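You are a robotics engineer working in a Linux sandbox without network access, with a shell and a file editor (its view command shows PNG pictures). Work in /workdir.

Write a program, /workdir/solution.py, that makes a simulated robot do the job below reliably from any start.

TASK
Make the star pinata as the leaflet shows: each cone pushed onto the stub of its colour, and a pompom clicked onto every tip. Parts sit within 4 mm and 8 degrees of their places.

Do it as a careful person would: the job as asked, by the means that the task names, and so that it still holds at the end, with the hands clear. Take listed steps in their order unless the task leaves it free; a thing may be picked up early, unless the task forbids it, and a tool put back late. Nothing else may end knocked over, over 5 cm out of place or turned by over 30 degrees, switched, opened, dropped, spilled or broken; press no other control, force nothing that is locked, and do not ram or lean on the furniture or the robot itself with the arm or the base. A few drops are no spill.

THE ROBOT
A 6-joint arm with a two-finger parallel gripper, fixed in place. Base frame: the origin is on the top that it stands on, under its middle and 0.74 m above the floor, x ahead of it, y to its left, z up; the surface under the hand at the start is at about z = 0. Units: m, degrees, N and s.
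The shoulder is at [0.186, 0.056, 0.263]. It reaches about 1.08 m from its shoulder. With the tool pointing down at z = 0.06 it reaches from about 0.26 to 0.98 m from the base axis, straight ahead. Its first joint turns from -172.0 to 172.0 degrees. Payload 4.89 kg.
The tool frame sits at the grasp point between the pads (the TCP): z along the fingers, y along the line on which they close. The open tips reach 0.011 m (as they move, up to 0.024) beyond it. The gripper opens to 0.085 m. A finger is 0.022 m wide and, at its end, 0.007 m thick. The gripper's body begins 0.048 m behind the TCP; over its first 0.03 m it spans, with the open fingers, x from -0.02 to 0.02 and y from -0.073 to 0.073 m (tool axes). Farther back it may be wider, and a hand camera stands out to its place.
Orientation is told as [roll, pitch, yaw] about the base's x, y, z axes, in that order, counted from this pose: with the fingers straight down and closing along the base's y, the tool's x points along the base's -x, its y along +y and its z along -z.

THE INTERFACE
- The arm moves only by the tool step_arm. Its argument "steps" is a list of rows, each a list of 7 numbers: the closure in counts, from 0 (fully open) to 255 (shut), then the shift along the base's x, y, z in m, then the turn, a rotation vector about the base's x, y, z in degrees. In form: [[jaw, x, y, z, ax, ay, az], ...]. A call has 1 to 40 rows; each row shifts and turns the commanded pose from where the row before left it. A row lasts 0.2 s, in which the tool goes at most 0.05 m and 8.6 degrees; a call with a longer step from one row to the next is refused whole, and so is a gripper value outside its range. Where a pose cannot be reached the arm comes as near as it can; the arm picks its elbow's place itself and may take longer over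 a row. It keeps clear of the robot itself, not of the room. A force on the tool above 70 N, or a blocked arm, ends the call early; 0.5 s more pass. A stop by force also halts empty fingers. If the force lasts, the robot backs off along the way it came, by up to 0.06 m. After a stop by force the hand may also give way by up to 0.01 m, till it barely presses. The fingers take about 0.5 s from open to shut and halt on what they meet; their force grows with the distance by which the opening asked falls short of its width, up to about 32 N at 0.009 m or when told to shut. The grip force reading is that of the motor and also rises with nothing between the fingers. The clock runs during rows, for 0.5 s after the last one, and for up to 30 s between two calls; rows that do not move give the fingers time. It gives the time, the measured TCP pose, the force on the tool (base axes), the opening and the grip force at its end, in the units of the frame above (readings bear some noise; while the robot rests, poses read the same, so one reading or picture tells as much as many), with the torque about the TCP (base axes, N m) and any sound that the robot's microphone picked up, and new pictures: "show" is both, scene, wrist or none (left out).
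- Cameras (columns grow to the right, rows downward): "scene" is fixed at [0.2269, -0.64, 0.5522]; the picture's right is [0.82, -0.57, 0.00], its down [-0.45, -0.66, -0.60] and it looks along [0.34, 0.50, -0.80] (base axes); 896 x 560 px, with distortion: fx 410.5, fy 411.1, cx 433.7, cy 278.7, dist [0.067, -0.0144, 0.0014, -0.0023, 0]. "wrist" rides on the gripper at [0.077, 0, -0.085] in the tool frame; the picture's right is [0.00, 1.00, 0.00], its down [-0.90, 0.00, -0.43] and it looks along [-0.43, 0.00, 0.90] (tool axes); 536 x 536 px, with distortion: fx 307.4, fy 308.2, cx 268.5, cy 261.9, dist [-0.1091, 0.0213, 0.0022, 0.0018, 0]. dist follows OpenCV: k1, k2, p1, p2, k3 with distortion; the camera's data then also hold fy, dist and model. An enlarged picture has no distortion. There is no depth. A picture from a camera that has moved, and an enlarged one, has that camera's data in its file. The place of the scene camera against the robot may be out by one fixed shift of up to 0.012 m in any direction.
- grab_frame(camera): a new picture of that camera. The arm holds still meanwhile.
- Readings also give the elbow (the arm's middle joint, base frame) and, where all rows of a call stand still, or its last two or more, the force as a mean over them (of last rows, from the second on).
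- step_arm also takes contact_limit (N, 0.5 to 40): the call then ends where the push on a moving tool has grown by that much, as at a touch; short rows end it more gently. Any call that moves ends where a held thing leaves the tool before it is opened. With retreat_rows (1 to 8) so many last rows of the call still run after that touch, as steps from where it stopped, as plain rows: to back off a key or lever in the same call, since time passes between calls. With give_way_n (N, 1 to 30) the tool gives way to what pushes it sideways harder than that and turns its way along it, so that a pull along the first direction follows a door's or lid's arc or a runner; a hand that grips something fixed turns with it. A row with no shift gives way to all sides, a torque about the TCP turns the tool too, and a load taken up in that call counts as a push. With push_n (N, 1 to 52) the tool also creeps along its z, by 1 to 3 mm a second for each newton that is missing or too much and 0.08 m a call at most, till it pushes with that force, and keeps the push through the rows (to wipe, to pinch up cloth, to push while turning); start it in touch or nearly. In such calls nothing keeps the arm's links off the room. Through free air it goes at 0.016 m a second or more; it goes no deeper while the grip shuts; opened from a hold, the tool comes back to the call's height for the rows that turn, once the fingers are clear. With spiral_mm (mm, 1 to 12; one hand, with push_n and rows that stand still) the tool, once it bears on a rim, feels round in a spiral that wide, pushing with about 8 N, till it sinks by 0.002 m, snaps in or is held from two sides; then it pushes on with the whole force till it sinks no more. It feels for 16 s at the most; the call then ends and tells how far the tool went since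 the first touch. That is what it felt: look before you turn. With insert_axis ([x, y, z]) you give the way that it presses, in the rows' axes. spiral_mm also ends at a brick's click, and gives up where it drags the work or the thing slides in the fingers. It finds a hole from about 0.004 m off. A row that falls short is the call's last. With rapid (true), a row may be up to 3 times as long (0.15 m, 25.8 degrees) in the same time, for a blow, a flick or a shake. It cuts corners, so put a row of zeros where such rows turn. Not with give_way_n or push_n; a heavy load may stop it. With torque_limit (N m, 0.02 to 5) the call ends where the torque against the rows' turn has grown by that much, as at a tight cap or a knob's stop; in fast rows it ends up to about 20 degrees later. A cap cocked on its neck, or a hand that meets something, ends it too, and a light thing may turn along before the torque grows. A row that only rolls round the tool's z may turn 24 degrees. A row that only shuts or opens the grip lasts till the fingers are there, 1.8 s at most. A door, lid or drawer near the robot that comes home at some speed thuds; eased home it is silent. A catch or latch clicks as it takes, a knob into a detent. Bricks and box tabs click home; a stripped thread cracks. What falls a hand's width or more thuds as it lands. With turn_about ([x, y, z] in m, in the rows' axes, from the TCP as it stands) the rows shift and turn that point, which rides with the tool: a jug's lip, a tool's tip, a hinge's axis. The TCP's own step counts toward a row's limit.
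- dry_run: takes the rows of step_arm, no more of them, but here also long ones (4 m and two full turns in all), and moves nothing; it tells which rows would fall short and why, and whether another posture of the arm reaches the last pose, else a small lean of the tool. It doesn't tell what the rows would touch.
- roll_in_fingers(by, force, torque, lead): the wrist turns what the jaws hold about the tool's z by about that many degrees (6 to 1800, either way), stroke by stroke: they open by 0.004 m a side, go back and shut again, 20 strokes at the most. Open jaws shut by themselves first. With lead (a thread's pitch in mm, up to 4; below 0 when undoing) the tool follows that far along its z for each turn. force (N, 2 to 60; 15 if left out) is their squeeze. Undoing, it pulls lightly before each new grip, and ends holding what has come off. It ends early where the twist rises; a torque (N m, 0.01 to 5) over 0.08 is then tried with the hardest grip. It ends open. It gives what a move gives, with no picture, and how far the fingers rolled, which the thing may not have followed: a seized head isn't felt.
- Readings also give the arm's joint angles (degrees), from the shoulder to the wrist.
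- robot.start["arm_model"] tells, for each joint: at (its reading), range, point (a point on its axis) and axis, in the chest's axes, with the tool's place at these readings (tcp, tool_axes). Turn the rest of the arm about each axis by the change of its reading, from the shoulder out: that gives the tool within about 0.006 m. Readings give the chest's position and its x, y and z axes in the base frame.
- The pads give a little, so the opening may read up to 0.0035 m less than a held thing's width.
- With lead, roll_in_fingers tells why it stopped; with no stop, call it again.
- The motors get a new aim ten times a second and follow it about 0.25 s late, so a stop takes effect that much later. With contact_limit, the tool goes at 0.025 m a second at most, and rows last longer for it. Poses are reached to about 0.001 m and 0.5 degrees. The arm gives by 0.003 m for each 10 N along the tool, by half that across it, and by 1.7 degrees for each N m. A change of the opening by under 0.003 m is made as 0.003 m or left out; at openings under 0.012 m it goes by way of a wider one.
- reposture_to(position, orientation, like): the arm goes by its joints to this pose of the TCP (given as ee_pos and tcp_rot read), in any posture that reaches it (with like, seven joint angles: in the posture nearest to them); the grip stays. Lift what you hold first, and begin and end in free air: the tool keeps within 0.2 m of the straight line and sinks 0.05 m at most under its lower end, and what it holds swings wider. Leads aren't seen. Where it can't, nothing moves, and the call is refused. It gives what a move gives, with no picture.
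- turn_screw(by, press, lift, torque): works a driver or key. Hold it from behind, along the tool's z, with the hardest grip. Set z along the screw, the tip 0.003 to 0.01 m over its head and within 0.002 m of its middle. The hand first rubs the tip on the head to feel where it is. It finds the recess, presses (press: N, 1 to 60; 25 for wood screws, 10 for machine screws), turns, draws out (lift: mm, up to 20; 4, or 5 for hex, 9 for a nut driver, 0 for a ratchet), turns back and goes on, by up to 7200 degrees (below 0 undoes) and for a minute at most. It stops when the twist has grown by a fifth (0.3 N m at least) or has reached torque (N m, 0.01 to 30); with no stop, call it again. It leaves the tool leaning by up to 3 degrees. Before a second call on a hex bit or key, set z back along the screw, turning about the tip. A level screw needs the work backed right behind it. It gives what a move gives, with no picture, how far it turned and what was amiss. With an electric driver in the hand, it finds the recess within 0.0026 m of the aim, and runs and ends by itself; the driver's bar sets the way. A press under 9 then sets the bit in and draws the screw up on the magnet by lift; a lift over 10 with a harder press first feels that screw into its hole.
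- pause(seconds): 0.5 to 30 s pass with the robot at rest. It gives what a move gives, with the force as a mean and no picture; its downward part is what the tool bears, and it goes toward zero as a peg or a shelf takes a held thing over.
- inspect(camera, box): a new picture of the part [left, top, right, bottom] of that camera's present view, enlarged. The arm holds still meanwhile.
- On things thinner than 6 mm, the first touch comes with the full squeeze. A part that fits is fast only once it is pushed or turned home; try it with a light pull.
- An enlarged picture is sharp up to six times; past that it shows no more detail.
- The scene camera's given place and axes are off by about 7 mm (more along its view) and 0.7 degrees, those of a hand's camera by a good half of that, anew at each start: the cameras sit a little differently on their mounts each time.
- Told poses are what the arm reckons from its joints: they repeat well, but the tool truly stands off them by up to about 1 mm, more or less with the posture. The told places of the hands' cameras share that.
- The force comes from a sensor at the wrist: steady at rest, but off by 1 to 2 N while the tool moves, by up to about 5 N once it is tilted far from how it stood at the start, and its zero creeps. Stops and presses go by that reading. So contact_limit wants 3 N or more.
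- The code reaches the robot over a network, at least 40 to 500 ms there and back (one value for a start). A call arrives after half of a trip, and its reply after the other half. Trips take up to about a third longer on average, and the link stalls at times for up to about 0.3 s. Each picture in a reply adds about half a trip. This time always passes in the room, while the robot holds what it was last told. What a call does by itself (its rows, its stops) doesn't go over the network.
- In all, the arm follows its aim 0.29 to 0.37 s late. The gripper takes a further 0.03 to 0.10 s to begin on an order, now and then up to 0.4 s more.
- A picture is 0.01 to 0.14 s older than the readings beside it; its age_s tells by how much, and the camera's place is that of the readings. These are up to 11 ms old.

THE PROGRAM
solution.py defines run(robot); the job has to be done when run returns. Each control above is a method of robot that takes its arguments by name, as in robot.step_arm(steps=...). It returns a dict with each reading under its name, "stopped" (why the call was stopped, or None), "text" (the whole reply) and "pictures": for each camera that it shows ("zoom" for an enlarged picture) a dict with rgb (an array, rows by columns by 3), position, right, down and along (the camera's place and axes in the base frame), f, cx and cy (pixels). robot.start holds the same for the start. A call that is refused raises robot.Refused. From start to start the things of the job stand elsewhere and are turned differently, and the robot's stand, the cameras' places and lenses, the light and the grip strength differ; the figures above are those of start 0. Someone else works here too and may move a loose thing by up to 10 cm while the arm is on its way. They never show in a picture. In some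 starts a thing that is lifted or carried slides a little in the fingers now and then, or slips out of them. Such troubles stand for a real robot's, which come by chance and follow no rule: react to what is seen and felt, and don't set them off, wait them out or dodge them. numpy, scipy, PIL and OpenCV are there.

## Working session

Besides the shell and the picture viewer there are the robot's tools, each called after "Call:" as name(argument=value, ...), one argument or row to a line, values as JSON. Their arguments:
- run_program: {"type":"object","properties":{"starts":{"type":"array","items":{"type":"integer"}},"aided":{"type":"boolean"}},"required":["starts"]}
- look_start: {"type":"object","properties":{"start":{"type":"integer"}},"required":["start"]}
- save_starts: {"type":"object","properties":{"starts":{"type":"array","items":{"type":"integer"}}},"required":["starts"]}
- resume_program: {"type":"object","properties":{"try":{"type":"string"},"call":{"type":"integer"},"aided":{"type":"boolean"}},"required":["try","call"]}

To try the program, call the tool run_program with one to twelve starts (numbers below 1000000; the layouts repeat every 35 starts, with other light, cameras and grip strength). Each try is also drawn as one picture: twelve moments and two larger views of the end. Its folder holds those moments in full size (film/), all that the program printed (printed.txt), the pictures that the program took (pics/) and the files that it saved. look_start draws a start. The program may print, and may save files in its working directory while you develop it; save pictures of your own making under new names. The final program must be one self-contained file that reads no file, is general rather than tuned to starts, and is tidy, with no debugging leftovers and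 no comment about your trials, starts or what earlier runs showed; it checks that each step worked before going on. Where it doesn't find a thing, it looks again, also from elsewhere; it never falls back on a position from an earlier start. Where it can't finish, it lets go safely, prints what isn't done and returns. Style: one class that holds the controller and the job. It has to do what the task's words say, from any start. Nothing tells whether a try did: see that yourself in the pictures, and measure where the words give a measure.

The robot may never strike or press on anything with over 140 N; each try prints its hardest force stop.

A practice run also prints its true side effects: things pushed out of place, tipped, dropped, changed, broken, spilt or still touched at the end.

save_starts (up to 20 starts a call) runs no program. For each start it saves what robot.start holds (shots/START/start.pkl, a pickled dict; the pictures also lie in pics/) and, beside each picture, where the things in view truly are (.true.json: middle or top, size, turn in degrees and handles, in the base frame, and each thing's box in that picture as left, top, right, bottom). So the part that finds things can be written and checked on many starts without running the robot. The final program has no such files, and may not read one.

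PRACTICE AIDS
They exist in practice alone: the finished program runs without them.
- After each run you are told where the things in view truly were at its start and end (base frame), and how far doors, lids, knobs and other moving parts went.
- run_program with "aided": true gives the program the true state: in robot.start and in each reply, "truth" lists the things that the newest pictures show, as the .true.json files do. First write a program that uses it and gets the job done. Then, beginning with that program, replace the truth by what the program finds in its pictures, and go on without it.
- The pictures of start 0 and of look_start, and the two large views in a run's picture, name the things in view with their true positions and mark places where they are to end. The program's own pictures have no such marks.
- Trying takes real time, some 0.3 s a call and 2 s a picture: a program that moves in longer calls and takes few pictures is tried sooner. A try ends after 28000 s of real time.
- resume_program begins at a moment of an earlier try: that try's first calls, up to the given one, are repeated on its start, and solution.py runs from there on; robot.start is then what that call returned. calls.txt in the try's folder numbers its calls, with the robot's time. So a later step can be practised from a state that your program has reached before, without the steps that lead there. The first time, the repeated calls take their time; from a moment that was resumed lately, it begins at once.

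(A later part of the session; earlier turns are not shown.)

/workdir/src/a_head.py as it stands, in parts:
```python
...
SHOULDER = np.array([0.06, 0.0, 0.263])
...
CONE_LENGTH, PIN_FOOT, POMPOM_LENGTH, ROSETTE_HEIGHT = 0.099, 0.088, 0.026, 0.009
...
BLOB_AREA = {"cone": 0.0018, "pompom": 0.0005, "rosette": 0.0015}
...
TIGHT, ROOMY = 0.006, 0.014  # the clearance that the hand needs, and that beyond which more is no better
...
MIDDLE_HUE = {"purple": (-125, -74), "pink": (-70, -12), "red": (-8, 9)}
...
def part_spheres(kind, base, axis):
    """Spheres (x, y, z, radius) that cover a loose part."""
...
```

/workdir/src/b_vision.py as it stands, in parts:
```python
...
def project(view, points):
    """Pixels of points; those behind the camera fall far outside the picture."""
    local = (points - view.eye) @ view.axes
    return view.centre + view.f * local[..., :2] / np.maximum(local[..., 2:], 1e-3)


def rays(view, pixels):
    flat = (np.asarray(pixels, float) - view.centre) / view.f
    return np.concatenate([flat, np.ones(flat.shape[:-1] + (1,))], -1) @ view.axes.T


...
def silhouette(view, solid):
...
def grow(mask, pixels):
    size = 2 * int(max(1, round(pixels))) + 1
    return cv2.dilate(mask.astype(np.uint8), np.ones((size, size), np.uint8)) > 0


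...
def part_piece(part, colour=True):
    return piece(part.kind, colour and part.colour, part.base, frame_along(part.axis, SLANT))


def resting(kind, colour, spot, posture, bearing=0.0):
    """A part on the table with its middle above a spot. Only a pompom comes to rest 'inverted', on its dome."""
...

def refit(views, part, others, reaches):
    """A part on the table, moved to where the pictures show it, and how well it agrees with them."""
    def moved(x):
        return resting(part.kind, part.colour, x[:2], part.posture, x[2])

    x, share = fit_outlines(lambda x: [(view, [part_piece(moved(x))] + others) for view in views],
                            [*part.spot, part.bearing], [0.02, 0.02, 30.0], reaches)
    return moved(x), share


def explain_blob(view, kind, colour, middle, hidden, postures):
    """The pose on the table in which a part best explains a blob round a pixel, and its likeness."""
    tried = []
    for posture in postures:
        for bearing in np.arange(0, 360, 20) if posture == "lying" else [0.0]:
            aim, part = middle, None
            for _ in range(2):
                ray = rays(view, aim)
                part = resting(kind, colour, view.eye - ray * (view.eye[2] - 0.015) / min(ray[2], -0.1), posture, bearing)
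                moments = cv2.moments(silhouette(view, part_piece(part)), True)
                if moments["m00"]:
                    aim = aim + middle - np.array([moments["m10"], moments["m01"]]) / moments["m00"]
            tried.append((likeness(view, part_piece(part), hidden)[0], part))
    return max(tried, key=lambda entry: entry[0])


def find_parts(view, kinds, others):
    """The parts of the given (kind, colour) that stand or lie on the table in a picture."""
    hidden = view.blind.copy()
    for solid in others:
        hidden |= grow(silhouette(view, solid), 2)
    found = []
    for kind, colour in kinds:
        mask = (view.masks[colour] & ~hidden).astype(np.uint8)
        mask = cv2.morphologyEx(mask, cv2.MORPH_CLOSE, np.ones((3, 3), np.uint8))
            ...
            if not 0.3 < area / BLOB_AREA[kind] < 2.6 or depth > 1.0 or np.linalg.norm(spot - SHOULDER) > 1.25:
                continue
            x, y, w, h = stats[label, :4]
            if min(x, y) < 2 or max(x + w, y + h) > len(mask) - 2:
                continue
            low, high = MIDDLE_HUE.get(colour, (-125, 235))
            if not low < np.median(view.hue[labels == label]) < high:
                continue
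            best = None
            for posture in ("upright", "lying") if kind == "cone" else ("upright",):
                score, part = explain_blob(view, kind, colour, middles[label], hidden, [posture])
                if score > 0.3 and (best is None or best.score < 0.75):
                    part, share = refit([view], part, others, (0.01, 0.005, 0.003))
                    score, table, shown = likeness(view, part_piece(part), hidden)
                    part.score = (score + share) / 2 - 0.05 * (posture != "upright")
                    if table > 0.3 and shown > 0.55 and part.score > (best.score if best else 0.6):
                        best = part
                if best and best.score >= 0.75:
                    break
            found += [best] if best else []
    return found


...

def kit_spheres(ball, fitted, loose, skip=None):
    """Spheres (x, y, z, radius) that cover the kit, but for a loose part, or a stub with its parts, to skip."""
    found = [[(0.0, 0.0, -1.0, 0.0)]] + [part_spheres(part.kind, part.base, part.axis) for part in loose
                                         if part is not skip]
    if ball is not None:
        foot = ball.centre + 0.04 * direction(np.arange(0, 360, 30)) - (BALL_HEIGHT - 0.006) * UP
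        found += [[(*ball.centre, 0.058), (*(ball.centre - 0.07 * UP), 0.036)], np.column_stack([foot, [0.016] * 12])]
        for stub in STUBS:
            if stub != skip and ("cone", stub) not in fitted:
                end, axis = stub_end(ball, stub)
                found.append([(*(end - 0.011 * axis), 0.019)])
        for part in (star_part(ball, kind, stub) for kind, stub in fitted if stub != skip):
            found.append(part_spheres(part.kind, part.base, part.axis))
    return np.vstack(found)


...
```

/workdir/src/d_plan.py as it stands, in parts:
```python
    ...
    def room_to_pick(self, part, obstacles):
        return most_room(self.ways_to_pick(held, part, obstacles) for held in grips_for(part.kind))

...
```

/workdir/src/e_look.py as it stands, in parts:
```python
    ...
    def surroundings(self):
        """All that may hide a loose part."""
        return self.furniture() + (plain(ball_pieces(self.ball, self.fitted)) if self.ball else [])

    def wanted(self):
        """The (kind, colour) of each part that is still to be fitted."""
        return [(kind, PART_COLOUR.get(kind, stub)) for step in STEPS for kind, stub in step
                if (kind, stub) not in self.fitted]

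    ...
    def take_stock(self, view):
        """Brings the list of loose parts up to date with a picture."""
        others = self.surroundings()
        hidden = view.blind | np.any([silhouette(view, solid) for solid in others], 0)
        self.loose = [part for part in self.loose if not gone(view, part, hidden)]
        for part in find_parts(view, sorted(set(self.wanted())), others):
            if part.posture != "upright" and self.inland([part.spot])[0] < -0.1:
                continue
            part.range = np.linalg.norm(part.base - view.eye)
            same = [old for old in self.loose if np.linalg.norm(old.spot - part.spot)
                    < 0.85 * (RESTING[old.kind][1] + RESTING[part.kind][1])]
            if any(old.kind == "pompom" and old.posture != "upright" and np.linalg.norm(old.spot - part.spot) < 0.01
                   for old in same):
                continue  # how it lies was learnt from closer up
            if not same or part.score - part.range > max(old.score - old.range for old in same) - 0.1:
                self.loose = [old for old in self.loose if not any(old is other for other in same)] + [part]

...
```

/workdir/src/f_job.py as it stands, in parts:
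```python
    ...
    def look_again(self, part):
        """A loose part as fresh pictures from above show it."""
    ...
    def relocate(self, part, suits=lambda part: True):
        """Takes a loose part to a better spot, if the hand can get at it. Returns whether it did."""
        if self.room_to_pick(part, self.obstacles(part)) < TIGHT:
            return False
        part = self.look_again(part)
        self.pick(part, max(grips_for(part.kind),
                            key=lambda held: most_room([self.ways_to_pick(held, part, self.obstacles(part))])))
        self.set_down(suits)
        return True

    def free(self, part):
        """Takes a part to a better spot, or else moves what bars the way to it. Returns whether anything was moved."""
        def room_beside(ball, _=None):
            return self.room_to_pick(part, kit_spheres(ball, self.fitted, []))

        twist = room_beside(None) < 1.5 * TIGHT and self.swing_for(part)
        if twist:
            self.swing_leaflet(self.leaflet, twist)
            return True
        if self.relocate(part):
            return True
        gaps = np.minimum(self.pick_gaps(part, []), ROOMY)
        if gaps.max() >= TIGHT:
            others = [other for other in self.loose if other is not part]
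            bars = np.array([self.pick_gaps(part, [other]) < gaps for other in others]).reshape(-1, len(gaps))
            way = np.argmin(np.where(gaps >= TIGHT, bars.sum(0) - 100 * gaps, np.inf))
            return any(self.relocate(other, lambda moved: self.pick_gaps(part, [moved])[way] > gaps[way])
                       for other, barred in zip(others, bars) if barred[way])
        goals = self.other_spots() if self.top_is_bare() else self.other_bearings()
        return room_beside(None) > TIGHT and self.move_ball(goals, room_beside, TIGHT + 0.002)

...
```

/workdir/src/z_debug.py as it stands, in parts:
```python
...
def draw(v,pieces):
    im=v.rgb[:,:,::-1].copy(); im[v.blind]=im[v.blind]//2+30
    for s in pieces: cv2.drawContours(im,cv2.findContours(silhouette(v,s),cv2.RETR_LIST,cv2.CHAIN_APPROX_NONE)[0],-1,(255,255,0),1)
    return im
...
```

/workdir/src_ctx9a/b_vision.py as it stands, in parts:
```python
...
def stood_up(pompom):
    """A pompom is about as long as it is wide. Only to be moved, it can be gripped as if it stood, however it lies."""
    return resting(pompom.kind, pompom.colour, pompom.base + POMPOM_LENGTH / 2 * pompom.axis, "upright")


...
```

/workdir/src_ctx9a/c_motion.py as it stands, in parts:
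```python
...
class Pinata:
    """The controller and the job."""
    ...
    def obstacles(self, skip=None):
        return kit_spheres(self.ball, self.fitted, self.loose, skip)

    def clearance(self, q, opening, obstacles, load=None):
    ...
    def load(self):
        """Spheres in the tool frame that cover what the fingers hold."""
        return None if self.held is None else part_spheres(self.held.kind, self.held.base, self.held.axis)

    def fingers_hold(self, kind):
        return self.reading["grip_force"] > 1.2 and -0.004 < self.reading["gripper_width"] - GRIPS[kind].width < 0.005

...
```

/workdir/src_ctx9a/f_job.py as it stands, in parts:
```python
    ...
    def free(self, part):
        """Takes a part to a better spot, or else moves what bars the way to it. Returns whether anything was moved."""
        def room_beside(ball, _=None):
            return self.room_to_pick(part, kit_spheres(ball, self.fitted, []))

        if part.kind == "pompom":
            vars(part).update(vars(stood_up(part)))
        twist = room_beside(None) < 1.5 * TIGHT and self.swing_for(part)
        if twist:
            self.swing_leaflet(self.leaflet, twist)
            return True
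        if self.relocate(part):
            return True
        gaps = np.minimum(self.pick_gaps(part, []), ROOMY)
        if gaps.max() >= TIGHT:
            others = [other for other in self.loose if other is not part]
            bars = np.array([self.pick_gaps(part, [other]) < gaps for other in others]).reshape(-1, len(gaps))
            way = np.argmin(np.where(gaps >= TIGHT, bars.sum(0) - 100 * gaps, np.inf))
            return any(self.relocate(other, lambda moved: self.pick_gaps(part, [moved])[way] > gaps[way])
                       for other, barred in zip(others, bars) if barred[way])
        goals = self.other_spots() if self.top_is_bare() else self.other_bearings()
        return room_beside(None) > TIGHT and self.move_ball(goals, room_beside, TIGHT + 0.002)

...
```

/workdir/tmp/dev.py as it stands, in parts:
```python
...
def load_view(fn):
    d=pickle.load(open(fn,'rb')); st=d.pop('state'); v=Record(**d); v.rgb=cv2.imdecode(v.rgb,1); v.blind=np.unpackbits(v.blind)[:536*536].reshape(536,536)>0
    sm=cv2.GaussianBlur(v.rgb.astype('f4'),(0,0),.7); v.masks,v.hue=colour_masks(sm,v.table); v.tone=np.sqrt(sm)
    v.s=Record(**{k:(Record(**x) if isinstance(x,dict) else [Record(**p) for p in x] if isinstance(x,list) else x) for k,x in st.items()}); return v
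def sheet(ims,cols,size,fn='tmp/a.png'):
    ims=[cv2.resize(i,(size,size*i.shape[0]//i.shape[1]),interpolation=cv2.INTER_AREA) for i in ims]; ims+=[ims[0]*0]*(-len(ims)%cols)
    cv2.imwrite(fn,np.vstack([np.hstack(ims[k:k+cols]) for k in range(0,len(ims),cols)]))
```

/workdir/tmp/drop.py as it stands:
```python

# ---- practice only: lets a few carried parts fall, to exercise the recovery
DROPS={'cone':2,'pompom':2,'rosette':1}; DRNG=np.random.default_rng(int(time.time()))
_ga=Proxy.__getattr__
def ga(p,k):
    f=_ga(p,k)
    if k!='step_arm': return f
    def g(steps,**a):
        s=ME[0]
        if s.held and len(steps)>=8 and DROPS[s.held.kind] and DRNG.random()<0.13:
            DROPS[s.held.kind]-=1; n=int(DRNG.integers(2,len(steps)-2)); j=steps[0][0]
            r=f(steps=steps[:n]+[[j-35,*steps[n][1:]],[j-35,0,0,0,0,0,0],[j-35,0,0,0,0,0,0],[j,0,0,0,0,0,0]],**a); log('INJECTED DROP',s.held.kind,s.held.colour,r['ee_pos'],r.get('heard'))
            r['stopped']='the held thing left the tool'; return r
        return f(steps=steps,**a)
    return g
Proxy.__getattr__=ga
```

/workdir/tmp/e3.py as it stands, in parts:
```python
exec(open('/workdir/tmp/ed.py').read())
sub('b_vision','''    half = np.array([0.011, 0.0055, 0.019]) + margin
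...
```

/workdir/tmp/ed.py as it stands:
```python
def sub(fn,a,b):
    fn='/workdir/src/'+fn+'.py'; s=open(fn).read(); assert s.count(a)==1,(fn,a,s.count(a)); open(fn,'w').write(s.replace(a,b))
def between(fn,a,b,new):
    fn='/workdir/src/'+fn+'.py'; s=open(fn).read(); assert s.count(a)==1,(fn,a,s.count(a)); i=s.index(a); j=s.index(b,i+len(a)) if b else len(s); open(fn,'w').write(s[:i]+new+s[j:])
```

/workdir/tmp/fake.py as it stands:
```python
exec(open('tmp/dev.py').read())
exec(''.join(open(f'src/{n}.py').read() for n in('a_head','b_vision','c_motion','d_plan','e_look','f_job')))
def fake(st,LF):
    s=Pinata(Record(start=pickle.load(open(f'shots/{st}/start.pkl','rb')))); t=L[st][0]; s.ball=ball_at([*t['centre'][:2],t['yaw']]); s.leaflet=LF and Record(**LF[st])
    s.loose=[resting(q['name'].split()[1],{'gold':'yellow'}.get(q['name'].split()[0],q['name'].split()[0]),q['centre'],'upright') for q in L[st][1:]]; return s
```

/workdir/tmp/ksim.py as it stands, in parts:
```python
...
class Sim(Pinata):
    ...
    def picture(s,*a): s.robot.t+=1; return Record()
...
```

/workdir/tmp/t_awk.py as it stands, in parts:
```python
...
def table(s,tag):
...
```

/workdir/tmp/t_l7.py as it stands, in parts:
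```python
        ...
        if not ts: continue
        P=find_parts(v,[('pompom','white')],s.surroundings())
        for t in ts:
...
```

View /workdir/tmp/a.png

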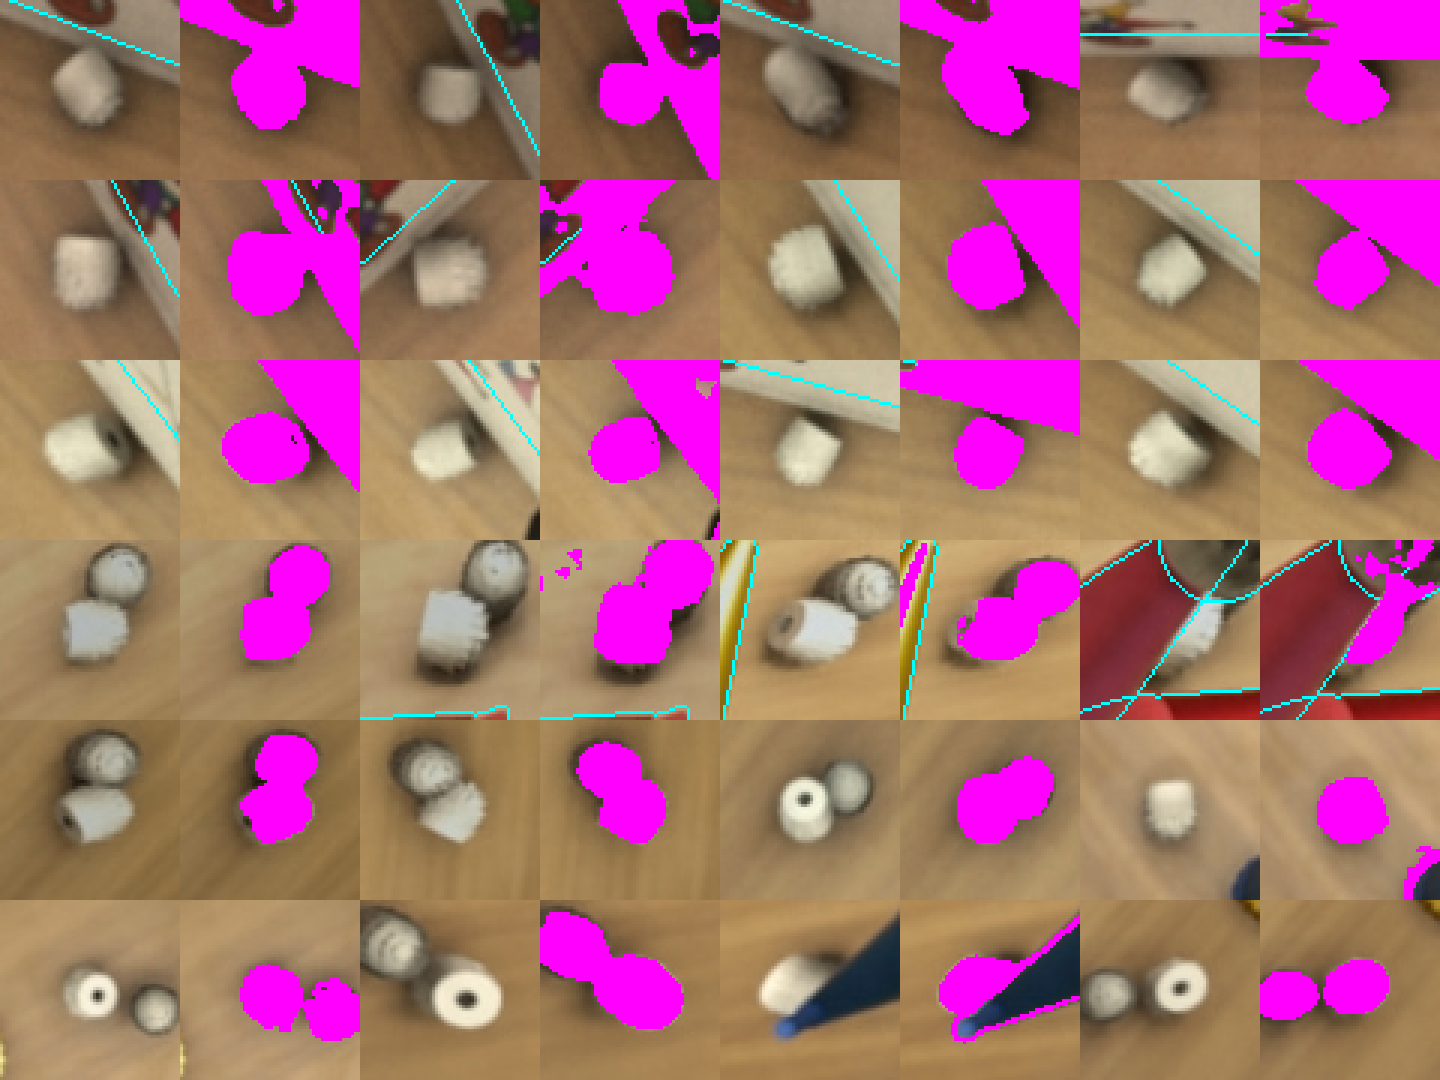

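```bash
cd /workdir && export OMP_NUM_THREADS=1 && grep -n "def find_parts" -A38 src/b_vision.py | head -42 >/dev/null; cat > tmp/t_fp.py <<'E'
exec(open('tmp/fake.py').read())
n=tp=fp=0; t0=time.process_time(); bad=[]
for run in sorted(glob.glob('runs/032_*')+glob.glob('runs/04[67]_*')):
    for f in sorted(glob.glob(run+'/v*.pkl'))[:int(sys.argv[1])]:
        d=pickle.load(open(f,'rb'))
        if d['f']>320 or not d['truth']: continue
        v=load_view(f); s=Pinata.__new__(Pinata); s.ball,s.leaflet,s.fitted=v.s.ball,v.s.leaflet,v.s.fitted; n+=1
        T=np.array([t['centre'][:2] for t in d['truth'] if 'pompom' in t['name'] and t['centre'][2]<.03]+[(9,9)])
        for p in find_parts(v,[('pompom','white')],s.surroundings()):
            if np.linalg.norm(T-p.spot,axis=1).min()<0.025: tp+=1
            else: fp+=1; bad.append((f[9:],p.spot.round(2).tolist(),round(float(p.score),2),bool(s.leaflet)))
print(n,tp,fp,'cpu %.0f'%(time.process_time()-t0)); print(*bad[:25],sep='\n')
E
python tmp/t_fp.py 90
python - <<'E'
exec(open('/workdir/tmp/ed.py').read())
between('b_vision','def find_parts(','            best = None\n','''def patches(view, mask, kind, colour):
    """The middles of the patches in a mask that have the size and the hue of a part.

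    A pompom may touch another or the leaflet, so in a white patch that is too large each round bulge counts."""
    def size(pixel, area):
        ray = rays(view, pixel)
        depth = view.eye[2] / max(-ray[2], 1e-3)
        near = depth < 1.0 and np.linalg.norm(view.eye + depth * ray - SHOULDER) < 1.25
        return near * area * (depth / view.f) ** 2 / np.linalg.norm(ray) / BLOB_AREA[kind]

    _, labels, stats, middles = cv2.connectedComponentsWithStats(mask)
    low, high = MIDDLE_HUE.get(colour, (-125, 235))
    for label, (x, y, w, h, area) in list(enumerate(stats))[1:]:
        if (0.3 < size(middles[label], area) < 2.6 and min(x, y) > 1 and max(x + w, y + h) < len(mask) - 1
                and low < np.median(view.hue[labels == label]) < high):
            yield middles[label]
        if kind == "pompom" and size(middles[label], area) > 1.8:
            room = cv2.GaussianBlur(cv2.distanceTransform((labels == label).astype(np.uint8), cv2.DIST_L2, 5), (0, 0), 1)
            peaks = np.argwhere((room > 3) & (room == cv2.dilate(room, np.ones((9, 9)))))
            yield from (np.array([x, y], float) for y, x in peaks if 0.6 < size((x, y), np.pi * room[y, x] ** 2) < 1.8)


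def find_parts(view, kinds, others):
    """The parts of the given (kind, colour) that stand or lie on the table in a picture."""
    hidden = view.blind.copy()
    for solid in others:
        hidden |= grow(silhouette(view, solid), 2)
    found = []
    for kind, colour in kinds:
        mask = cv2.morphologyEx((view.masks[colour] & ~hidden).astype(np.uint8), cv2.MORPH_CLOSE, np.ones((3, 3)))
        for middle in patches(view, mask, kind, colour):
''')
sub('b_vision','explain_blob(view, kind, colour, middles[label], hidden','explain_blob(view, kind, colour, middle, hidden')
sub('b_vision','def refit(views','''def stood_up(part):
    """A pompom is about as long as it is wide. Only to be moved, it can be gripped as if it stood, however it lies."""
    if part.kind == "pompom":
        vars(part).update(vars(resting(part.kind, part.colour, part.base + POMPOM_LENGTH / 2 * part.axis, "upright")))
    return part


def refit(views''')
sub('f_job','''        if self.room_to_pick(part, self.obstacles(part)) < TIGHT:
            return False
        part = self.look_again(part)
''','''        if self.room_to_pick(stood_up(part), self.obstacles(part)) < TIGHT:
            return False
        part = stood_up(self.look_again(part))
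''')
sub('f_job','''        twist = room_beside(None)''','''        stood_up(part)
        twist = room_beside(None)''')
sub('c_motion','GRIPS[kind].width < 0.005','GRIPS[kind].width < 0.009')
sub('c_motion','''        return kit_spheres(self.ball, self.fitted, self.loose, skip)
''','''        """The kit. As fallen parts may lie in a heap, the hand may brush loose parts after some setbacks."""
        return kit_spheres(self.ball, self.fitted, self.loose, skip, 0.002 * max(self.setbacks - 2, 0))
''')
sub('b_vision','def kit_spheres(ball, fitted, loose, skip=None):','def kit_spheres(ball, fitted, loose, skip=None, slack=0.0):')
sub('b_vision','''[part_spheres(part.kind, part.base, part.axis) for part in loose
                                         if part is not skip]''','''[part_spheres(part.kind, part.base, part.axis) - (0, 0, 0, slack)
                                         for part in loose if part is not skip]''')
E
python tmp/t_fp.py 90; python tmp/t_l7.py
```

```text
536 1954 4 cpu 53
('start13/v009.pkl', [0.05, 0.67], 0.9, False)
('start30/v028.pkl', [0.33, -0.05], 0.66, False)
('start9/v034.pkl', [0.27, -0.39], 0.62, True)
('start9/v063.pkl', [0.49, -0.45], 0.6, True)
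536 2015 19 cpu 63
('start13/v009.pkl', [0.05, 0.67], 0.9, False)
('start30/v007.pkl', [-0.35, -0.59], 0.63, False)
('start30/v009.pkl', [0.84, 0.07], 0.62, False)
('start30/v028.pkl', [0.33, -0.05], 0.66, False)
('start30/v028.pkl', [0.33, -0.05], 0.66, False)
('start33/v004.pkl', [0.76, 0.07], 0.6, False)
('start16/v004.pkl', [0.76, 0.21], 0.61, False)
('start16/v009.pkl', [0.64, 0.2], 0.6, False)
('start9/v004.pkl', [0.47, -0.52], 0.6, False)
('start9/v006.pkl', [0.07, -0.52], 0.61, False)
('start9/v007.pkl', [0.61, 0.2], 0.6, False)
('start9/v034.pkl', [0.27, -0.39], 0.62, True)
('start9/v034.pkl', [0.27, -0.39], 0.61, True)
('start9/v048.pkl', [0.28, -0.39], 0.64, True)
('start9/v063.pkl', [0.49, -0.45], 0.6, True)
('start15/v006.pkl', [0.15, -0.34], 0.6, False)
('start19/v004.pkl', [0.87, 0.1], 0.68, False)
('start8/v009.pkl', [0.04, 0.8], 0.65, False)
('start8/v010.pkl', [0.11, 0.81], 0.61, False)
('046_start17', 0.8, False) 23 found 1.00 [0.66 0.77]
('046_start46', 0.1, False) 25 found 0.88 [0.6  0.65]
('046_start5', 0.4, False) 33 found 0.94 [0.61 0.82]
('046_start9', 0.4, False) 37 found 0.92 [0.63 0.82]
('046_start9', 0.3, False) 2 found 1.00 [0.78 0.82]
('047_start12', 0.1, False) 3 found 1.00 [0.74 0.88]
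('047_start14', 0.3, False) 1 found 1.00 [0.79 0.79]
('047_start14', 0.5, False) 1 found 1.00 [0.75 0.75]
('047_start15', 0.4, False) 1 found 1.00 [0.9 0.9]
('047_start19', 0.9, False) 1 found 1.00 [0.88 0.88]
('047_start19', 0.8, False) 1 found 1.00 [0.9 0.9]
('047_start19', 0.5, True) 1 found 1.00 [0.63 0.63]
('047_start20', 1.0, False) 5 found 0.80 [0.62 0.88]
('047_start20', 0.4, True) 4 found 1.00 [0.67 0.81]
('047_start20', 0.1, False) 1 found 1.00 [0.69 0.69]
('047_start20', 0.7, False) 1 found 1.00 [0.8 0.8]
('047_start21', 0.4, False) 1 found 1.00 [0.83 0.83]
('047_start21', 0.2, False) 1 found 1.00 [0.84 0.84]
('047_start21', 0.9, False) 2 found 1.00 [0.69 0.92]
('047_start21', 0.7, False) 1 found 1.00 [0.93 0.93]
('047_start8', 1.0, False) 1 found 1.00 [0.8 0.8]
('047_start8', 0.4, False) 1 found 1.00 [0.96 0.96]
```

```bash
cd /workdir && export OMP_NUM_THREADS=1 && python - <<'E'
exec(open('/workdir/tmp/ed.py').read())
sub('b_vision','def patches(view, mask, kind, colour):','def patches(view, mask, kind, colour, crowded):')
sub('b_vision','''    A pompom may touch another or the leaflet, so in a white patch that is too large each round bulge counts."""''','''    Where it may be crowded, a pompom may touch another or the leaflet: then each bulge of a large patch counts."""''')
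sub('b_vision','if kind == "pompom" and size(middles[label], area) > 1.8:','if crowded and kind == "pompom" and size(middles[label], area) > 1.8:')
sub('b_vision','def find_parts(view, kinds, others):','def find_parts(view, kinds, others, crowded):')
sub('b_vision','patches(view, mask, kind, colour):\n            best','patches(view, mask, kind, colour, crowded):\n            best')
sub('e_look','find_parts(view, sorted(set(self.wanted())), others)','find_parts(view, sorted(set(self.wanted())), others, self.calibrated)')
E
sed -i 's/s.surroundings())/s.surroundings(),bool(s.leaflet))/' tmp/t_fp.py; sed -i "s/P=find_parts(v,\[('pompom','white')\],s.surroundings())/P=find_parts(v,[('pompom','white')],s.surroundings(),True)/" tmp/t_l7.py
python - <<'E'
exec(open('tmp/fake.py').read())
ims=[]
for f,spot in(('046_start9/v034',(.27,-.39)),('046_start9/v048',(.28,-.39)),('046_start9/v063',(.49,-.45)),('032_start13/v009',(.05,.67)),('032_start30/v028',(.33,-.05))):
    v=load_view(f'runs/{f}.pkl'); im=v.rgb[:,:,::-1].copy(); c=np.clip(np.rint(project(v,np.array([*spot,.013]))).astype(int),50,485); cv2.circle(im,tuple(np.rint(project(v,np.array([*spot,.013]))).astype(int).tolist()),22,(0,255,255),1); ims.append(cv2.resize(im[c[1]-50:c[1]+50,c[0]-50:c[0]+50],None,fx=3,fy=3))
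sheet(ims,5,260)
E
```

```text
(no output)
```

View /workdir/tmp/a.png

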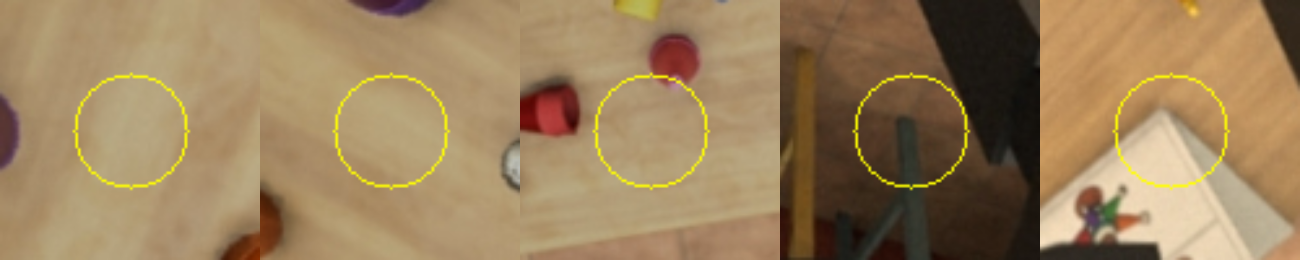

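```bash
cd /workdir && export OMP_NUM_THREADS=1 && cat > tmp/t_fp2.py <<'E'
exec(open('tmp/fake.py').read())
A=[];B=[]
for run in sorted(glob.glob('runs/032_*')+glob.glob('runs/04[67]_*')):
    for f in sorted(glob.glob(run+'/v*.pkl')):
        d=pickle.load(open(f,'rb'))
        if d['f']>320 or not d['truth']: continue
        v=load_view(f); s=Pinata.__new__(Pinata); s.ball,s.leaflet,s.fitted=v.s.ball,v.s.leaflet,v.s.fitted
        T=np.array([t['centre'][:2] for t in d['truth'] if 'pompom' in t['name'] and t['centre'][2]<.03]+[(9,9)])
        for p in find_parts(v,[('pompom','white')],s.surroundings(),bool(s.leaflet)):
            m=grow(silhouette(v,part_piece(p)),2); x=v.tone[m][:,2]; c=x.std()/x.mean()
            (A if np.linalg.norm(T-p.spot,axis=1).min()<0.025 else B).append((round(float(c),3),f[9:],p.spot.round(2).tolist(),bool(s.leaflet)))
print(len(A),np.percentile([a[0] for a in A],[0,.1,1,10,50])); print(*sorted(B),sep='\n')
E
python tmp/t_fp2.py
```

```text
2965 [0.1    0.1039 0.114  0.134  0.162 ]
(0.012, 'start9/v183.pkl', [0.8, -0.5], True)
(0.013, 'start9/v034.pkl', [0.27, -0.39], True)
(0.013, 'start9/v034.pkl', [0.27, -0.39], True)
(0.014, 'start9/v111.pkl', [0.49, -0.45], True)
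(0.015, 'start9/v063.pkl', [0.49, -0.45], True)
(0.015, 'start9/v206.pkl', [0.74, -0.49], True)
(0.016, 'start9/v048.pkl', [0.28, -0.39], True)
(0.016, 'start9/v119.pkl', [0.48, -0.45], True)
(0.017, 'start9/v168.pkl', [0.41, -0.5], True)
(0.017, 'start9/v183.pkl', [0.48, -0.45], True)
(0.017, 'start9/v218.pkl', [0.41, -0.5], True)
(0.018, 'start9/v176.pkl', [0.48, -0.45], True)
(0.018, 'start9/v185.pkl', [0.56, -0.49], True)
(0.019, 'start9/v250.pkl', [0.55, -0.48], True)
(0.022, 'start9/v183.pkl', [0.55, -0.39], True)
(0.022, 'start9/v250.pkl', [0.55, -0.39], True)
(0.022, 'start9/v257.pkl', [0.68, -0.53], True)
(0.023, 'start9/v121.pkl', [0.55, -0.4], True)
(0.023, 'start9/v216.pkl', [0.64, -0.48], True)
(0.023, 'start9/v281.pkl', [0.68, -0.53], True)
(0.024, 'start9/v121.pkl', [0.55, -0.4], True)
(0.032, 'start9/v232.pkl', [0.86, -0.53], True)
(0.048, 'start9/v121.pkl', [0.51, -0.4], True)
(0.053, 'start9/v195.pkl', [0.46, -0.49], True)
(0.055, 'start13/v009.pkl', [0.05, 0.67], False)
(0.057, 'start9/v111.pkl', [0.51, -0.4], True)
(0.058, 'start9/v204.pkl', [0.65, -0.39], True)
(0.062, 'start9/v119.pkl', [0.51, -0.4], True)
(0.101, 'start24/v150.pkl', [0.45, -0.72], True)
(0.104, 'start24/v160.pkl', [0.41, -0.31], True)
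(0.117, 'start24/v150.pkl', [0.6, -0.6], True)
(0.119, 'start9/v173.pkl', [0.51, -0.4], True)
(0.123, 'start24/v160.pkl', [0.59, -0.38], True)
(0.126, 'start30/v028.pkl', [0.33, -0.05], False)
(0.126, 'start9/v170.pkl', [0.51, -0.4], True)
(0.128, 'start30/v135.pkl', [0.59, -0.25], True)
(0.131, 'start30/v145.pkl', [0.6, -0.23], True)
(0.132, 'start24/v130.pkl', [0.56, -0.38], True)
(0.133, 'start24/v150.pkl', [0.57, -0.41], True)
(0.135, 'start30/v145.pkl', [0.42, -0.19], True)
(0.136, 'start13/v186.pkl', [0.35, -0.3], True)
(0.139, 'start9/v183.pkl', [0.51, -0.4], True)
(0.141, 'start24/v160.pkl', [0.46, -0.69], True)
(0.215, 'start9/v265.pkl', [0.51, -0.4], True)
```

```bash
cd /workdir && export OMP_NUM_THREADS=1 && python - <<'E'
exec(open('/workdir/tmp/ed.py').read())
sub('b_vision','''                    if table > 0.3 and shown > 0.55 and part.score > (best.score if best else 0.6):
''','''                    if (table > 0.3 and shown > 0.55 and part.score > (best.score if best else 0.6)
                            and (kind != "pompom" or stands_out(view, part))):
''')
sub('b_vision','def patches(view','''def stands_out(view, pompom):
    """Whether a white patch has the shading of a pompom, and is not just a gleam on the table."""
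    tone = view.tone[grow(silhouette(view, part_piece(pompom)), 2)][:, 2]
    return tone.std() > 0.075 * tone.mean()


def patches(view''')
E
python - <<'E'
exec(open('tmp/fake.py').read())
ims=[]
for f,spot in(('046_start9/v170',(.51,-.40)),('046_start9/v265',(.51,-.4)),('032_start24/v150',(.6,-.6)),('032_start30/v135',(.59,-.25)),('032_start13/v186',(.35,-.3))):
    v=load_view(f'runs/{f}.pkl'); s=Pinata.__new__(Pinata); s.ball,s.leaflet,s.fitted=v.s.ball,v.s.leaflet,v.s.fitted; im=draw(v,s.surroundings()); c=np.clip(np.rint(project(v,np.array([*spot,.013]))).astype(int),50,485); cv2.circle(im,tuple(np.rint(project(v,np.array([*spot,.013]))).astype(int).tolist()),18,(0,255,255),1); ims.append(cv2.resize(im[c[1]-50:c[1]+50,c[0]-50:c[0]+50],None,fx=3,fy=3))
sheet(ims,5,260)
E
```

```text
(no output)
```

View /workdir/tmp/a.png

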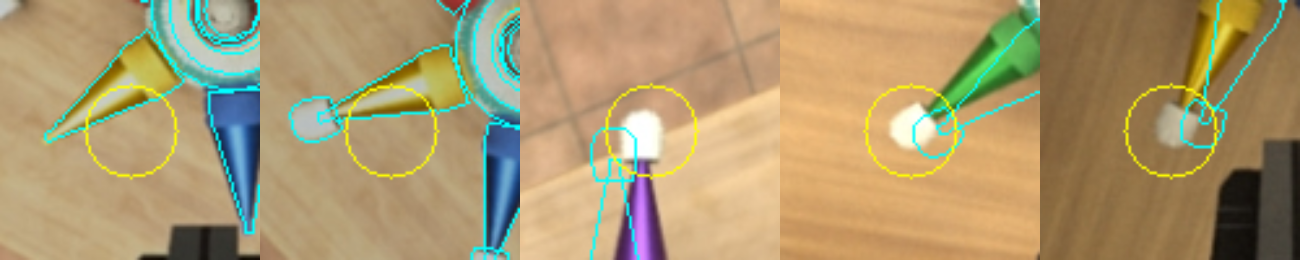

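```bash
cd /workdir && export OMP_NUM_THREADS=1 OPENBLAS_NUM_THREADS=1 && python - <<'E'
exec(open('/workdir/tmp/ed.py').read())
sub('b_vision','stands_out(view, part))','stands_out(view, part, hidden))')
sub('b_vision','def stands_out(view, pompom):','def stands_out(view, pompom, hidden):')
sub('b_vision','part_piece(pompom)), 2)][:, 2]','part_piece(pompom)), 2) & ~hidden][:, 2]')
E
(python tmp/t_fp2.py | cut -c1-100 > tmp/o1.txt &) ; DROP=0.12 timeout 560 python tmp/ksim.py 0.04 2 8 12 14 15 18 19 20 21 2>&1 | cut -c1-330; cat tmp/o1.txt
```

```text
8 2 OK  cpu 10 slow 0 t 634 ["(9, 'drop', 'pompom', 'lyi', 150)", "(13, 'kick', -7, 35)", "(13, 'drop', 'pompom', 'lyi', 138)", "(13, 'DOWN', 'pompom', 'blue')", "(13, 'SB', 'no pompom can be reached', ['advance', 'fetch', 'choose'])", "(13, 'DOWN', 'pompom', None)"] 6
12 2 OK  cpu 11 slow 1 t 606 ["(0, 'SHIFT', 57, 0)", "(12, 'drop', 'pompom', 'lyi', 271)"] 2
14 2 OK  cpu 41 slow 1 t 888 ["(0, 'SHIFT', 0, -10)", "(0, 'DOWN', 'cone', None)", "(2, 'drop', 'cone', 'lyi', 240)", "(6, 'drop', 'rosette', 'upr', 135)", "(6, 'SHIFT', 0, -20)", "(6, 'DOWN', 'pompom', None)", "(6, 'DOWN', 'rosette', None)", "(6, 'SHIFT', 0, 20)", "(6, 'drop', 'rosette', 'upr', 151)", "(10, 'DOWN', 'pompom', No
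15 2 OK  cpu 23 slow 14 t 556 ["(0, 'SHIFT', 60, 0)", "(8, 'kick', -31, -7)", "(14, 'TURN', 0, 40)"] 3
18 2 OK  cpu 9 slow 0 t 615 ["(9, 'kick', 23, -58)", "(11, 'TURN', 0, 20)", "(14, 'TURN', 0, -20)"] 3
19 2 OK  cpu 18 slow 0 t 917 ["(0, 'DOWN', 'cone', None)", "(0, 'SHIFT', 0, -10)", "(4, 'drop', 'cone', 'lyi', 143)", "(4, 'DOWN', 'cone', None)", "(4, 'drop', 'cone', 'lyi', 200)", "(4, 'SWING', np.float64(3.5))", "(5, 'DOWN', 'cone', 'blue')", "(5, 'drop', 'cone', 'lyi', 117)", "(5, 'SHIFT', 28, -20)", "(5, 'DOWN', 'cone', Non
20 2 OK  cpu 19 slow 6 t 791 ["(0, 'SHIFT', 63, -10)", "(12, 'DOWN', 'pompom', None)", "(12, 'drop', 'pompom', 'inv', 176)", "(12, 'SB', 'no pompom can be reached', ['advance', 'fetch', 'choose'])", "(14, 'TURN', 0, -20)", "(14, 'DOWN', 'pompom', 'orange')", "(14, 'drop', 'pompom', 'inv', 98)"] 9
21 2 OK  cpu 11 slow 0 t 719 ["(8, 'drop', 'pompom', 'lyi', 163)", "(10, 'DOWN', 'pompom', None)", "(10, 'drop', 'pompom', 'lyi', 130)", "(12, 'DOWN', 'pompom', 'yellow')", "(13, 'SB', 'no pompom can be reached', ['advance', 'fetch', 'choose'])", "(13, 'DOWN', 'pompom', None)", "(13, 'drop', 'pompom', 'inv', 91)"] 9
2965 [0.1    0.1039 0.114  0.134  0.162 ]
(0.101, 'start24/v150.pkl', [0.45, -0.72], True)
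(0.104, 'start24/v160.pkl', [0.41, -0.31], True)
(0.117, 'start24/v150.pkl', [0.6, -0.6], True)
(0.123, 'start24/v160.pkl', [0.59, -0.38], True)
(0.126, 'start30/v028.pkl', [0.33, -0.05], False)
(0.128, 'start30/v135.pkl', [0.59, -0.25], True)
(0.131, 'start30/v145.pkl', [0.6, -0.23], True)
(0.132, 'start24/v130.pkl', [0.56, -0.38], True)
(0.133, 'start24/v150.pkl', [0.57, -0.41], True)
(0.135, 'start30/v145.pkl', [0.42, -0.19], True)
(0.136, 'start13/v186.pkl', [0.35, -0.3], True)
(0.141, 'start24/v160.pkl', [0.46, -0.69], True)
```

```bash
cd /workdir && sed -i "s/DROPS={'cone':2,'pompom':2,'rosette':1}/DROPS={'cone':1,'pompom':3,'rosette':1}/" tmp/drop.py && ./build.sh src/z_debug.py tmp/drop.py && df -h /workdir | tail -1
```

```text
2093 solution.py
/dev/vda        252G  7.0G   75G   9% /
```

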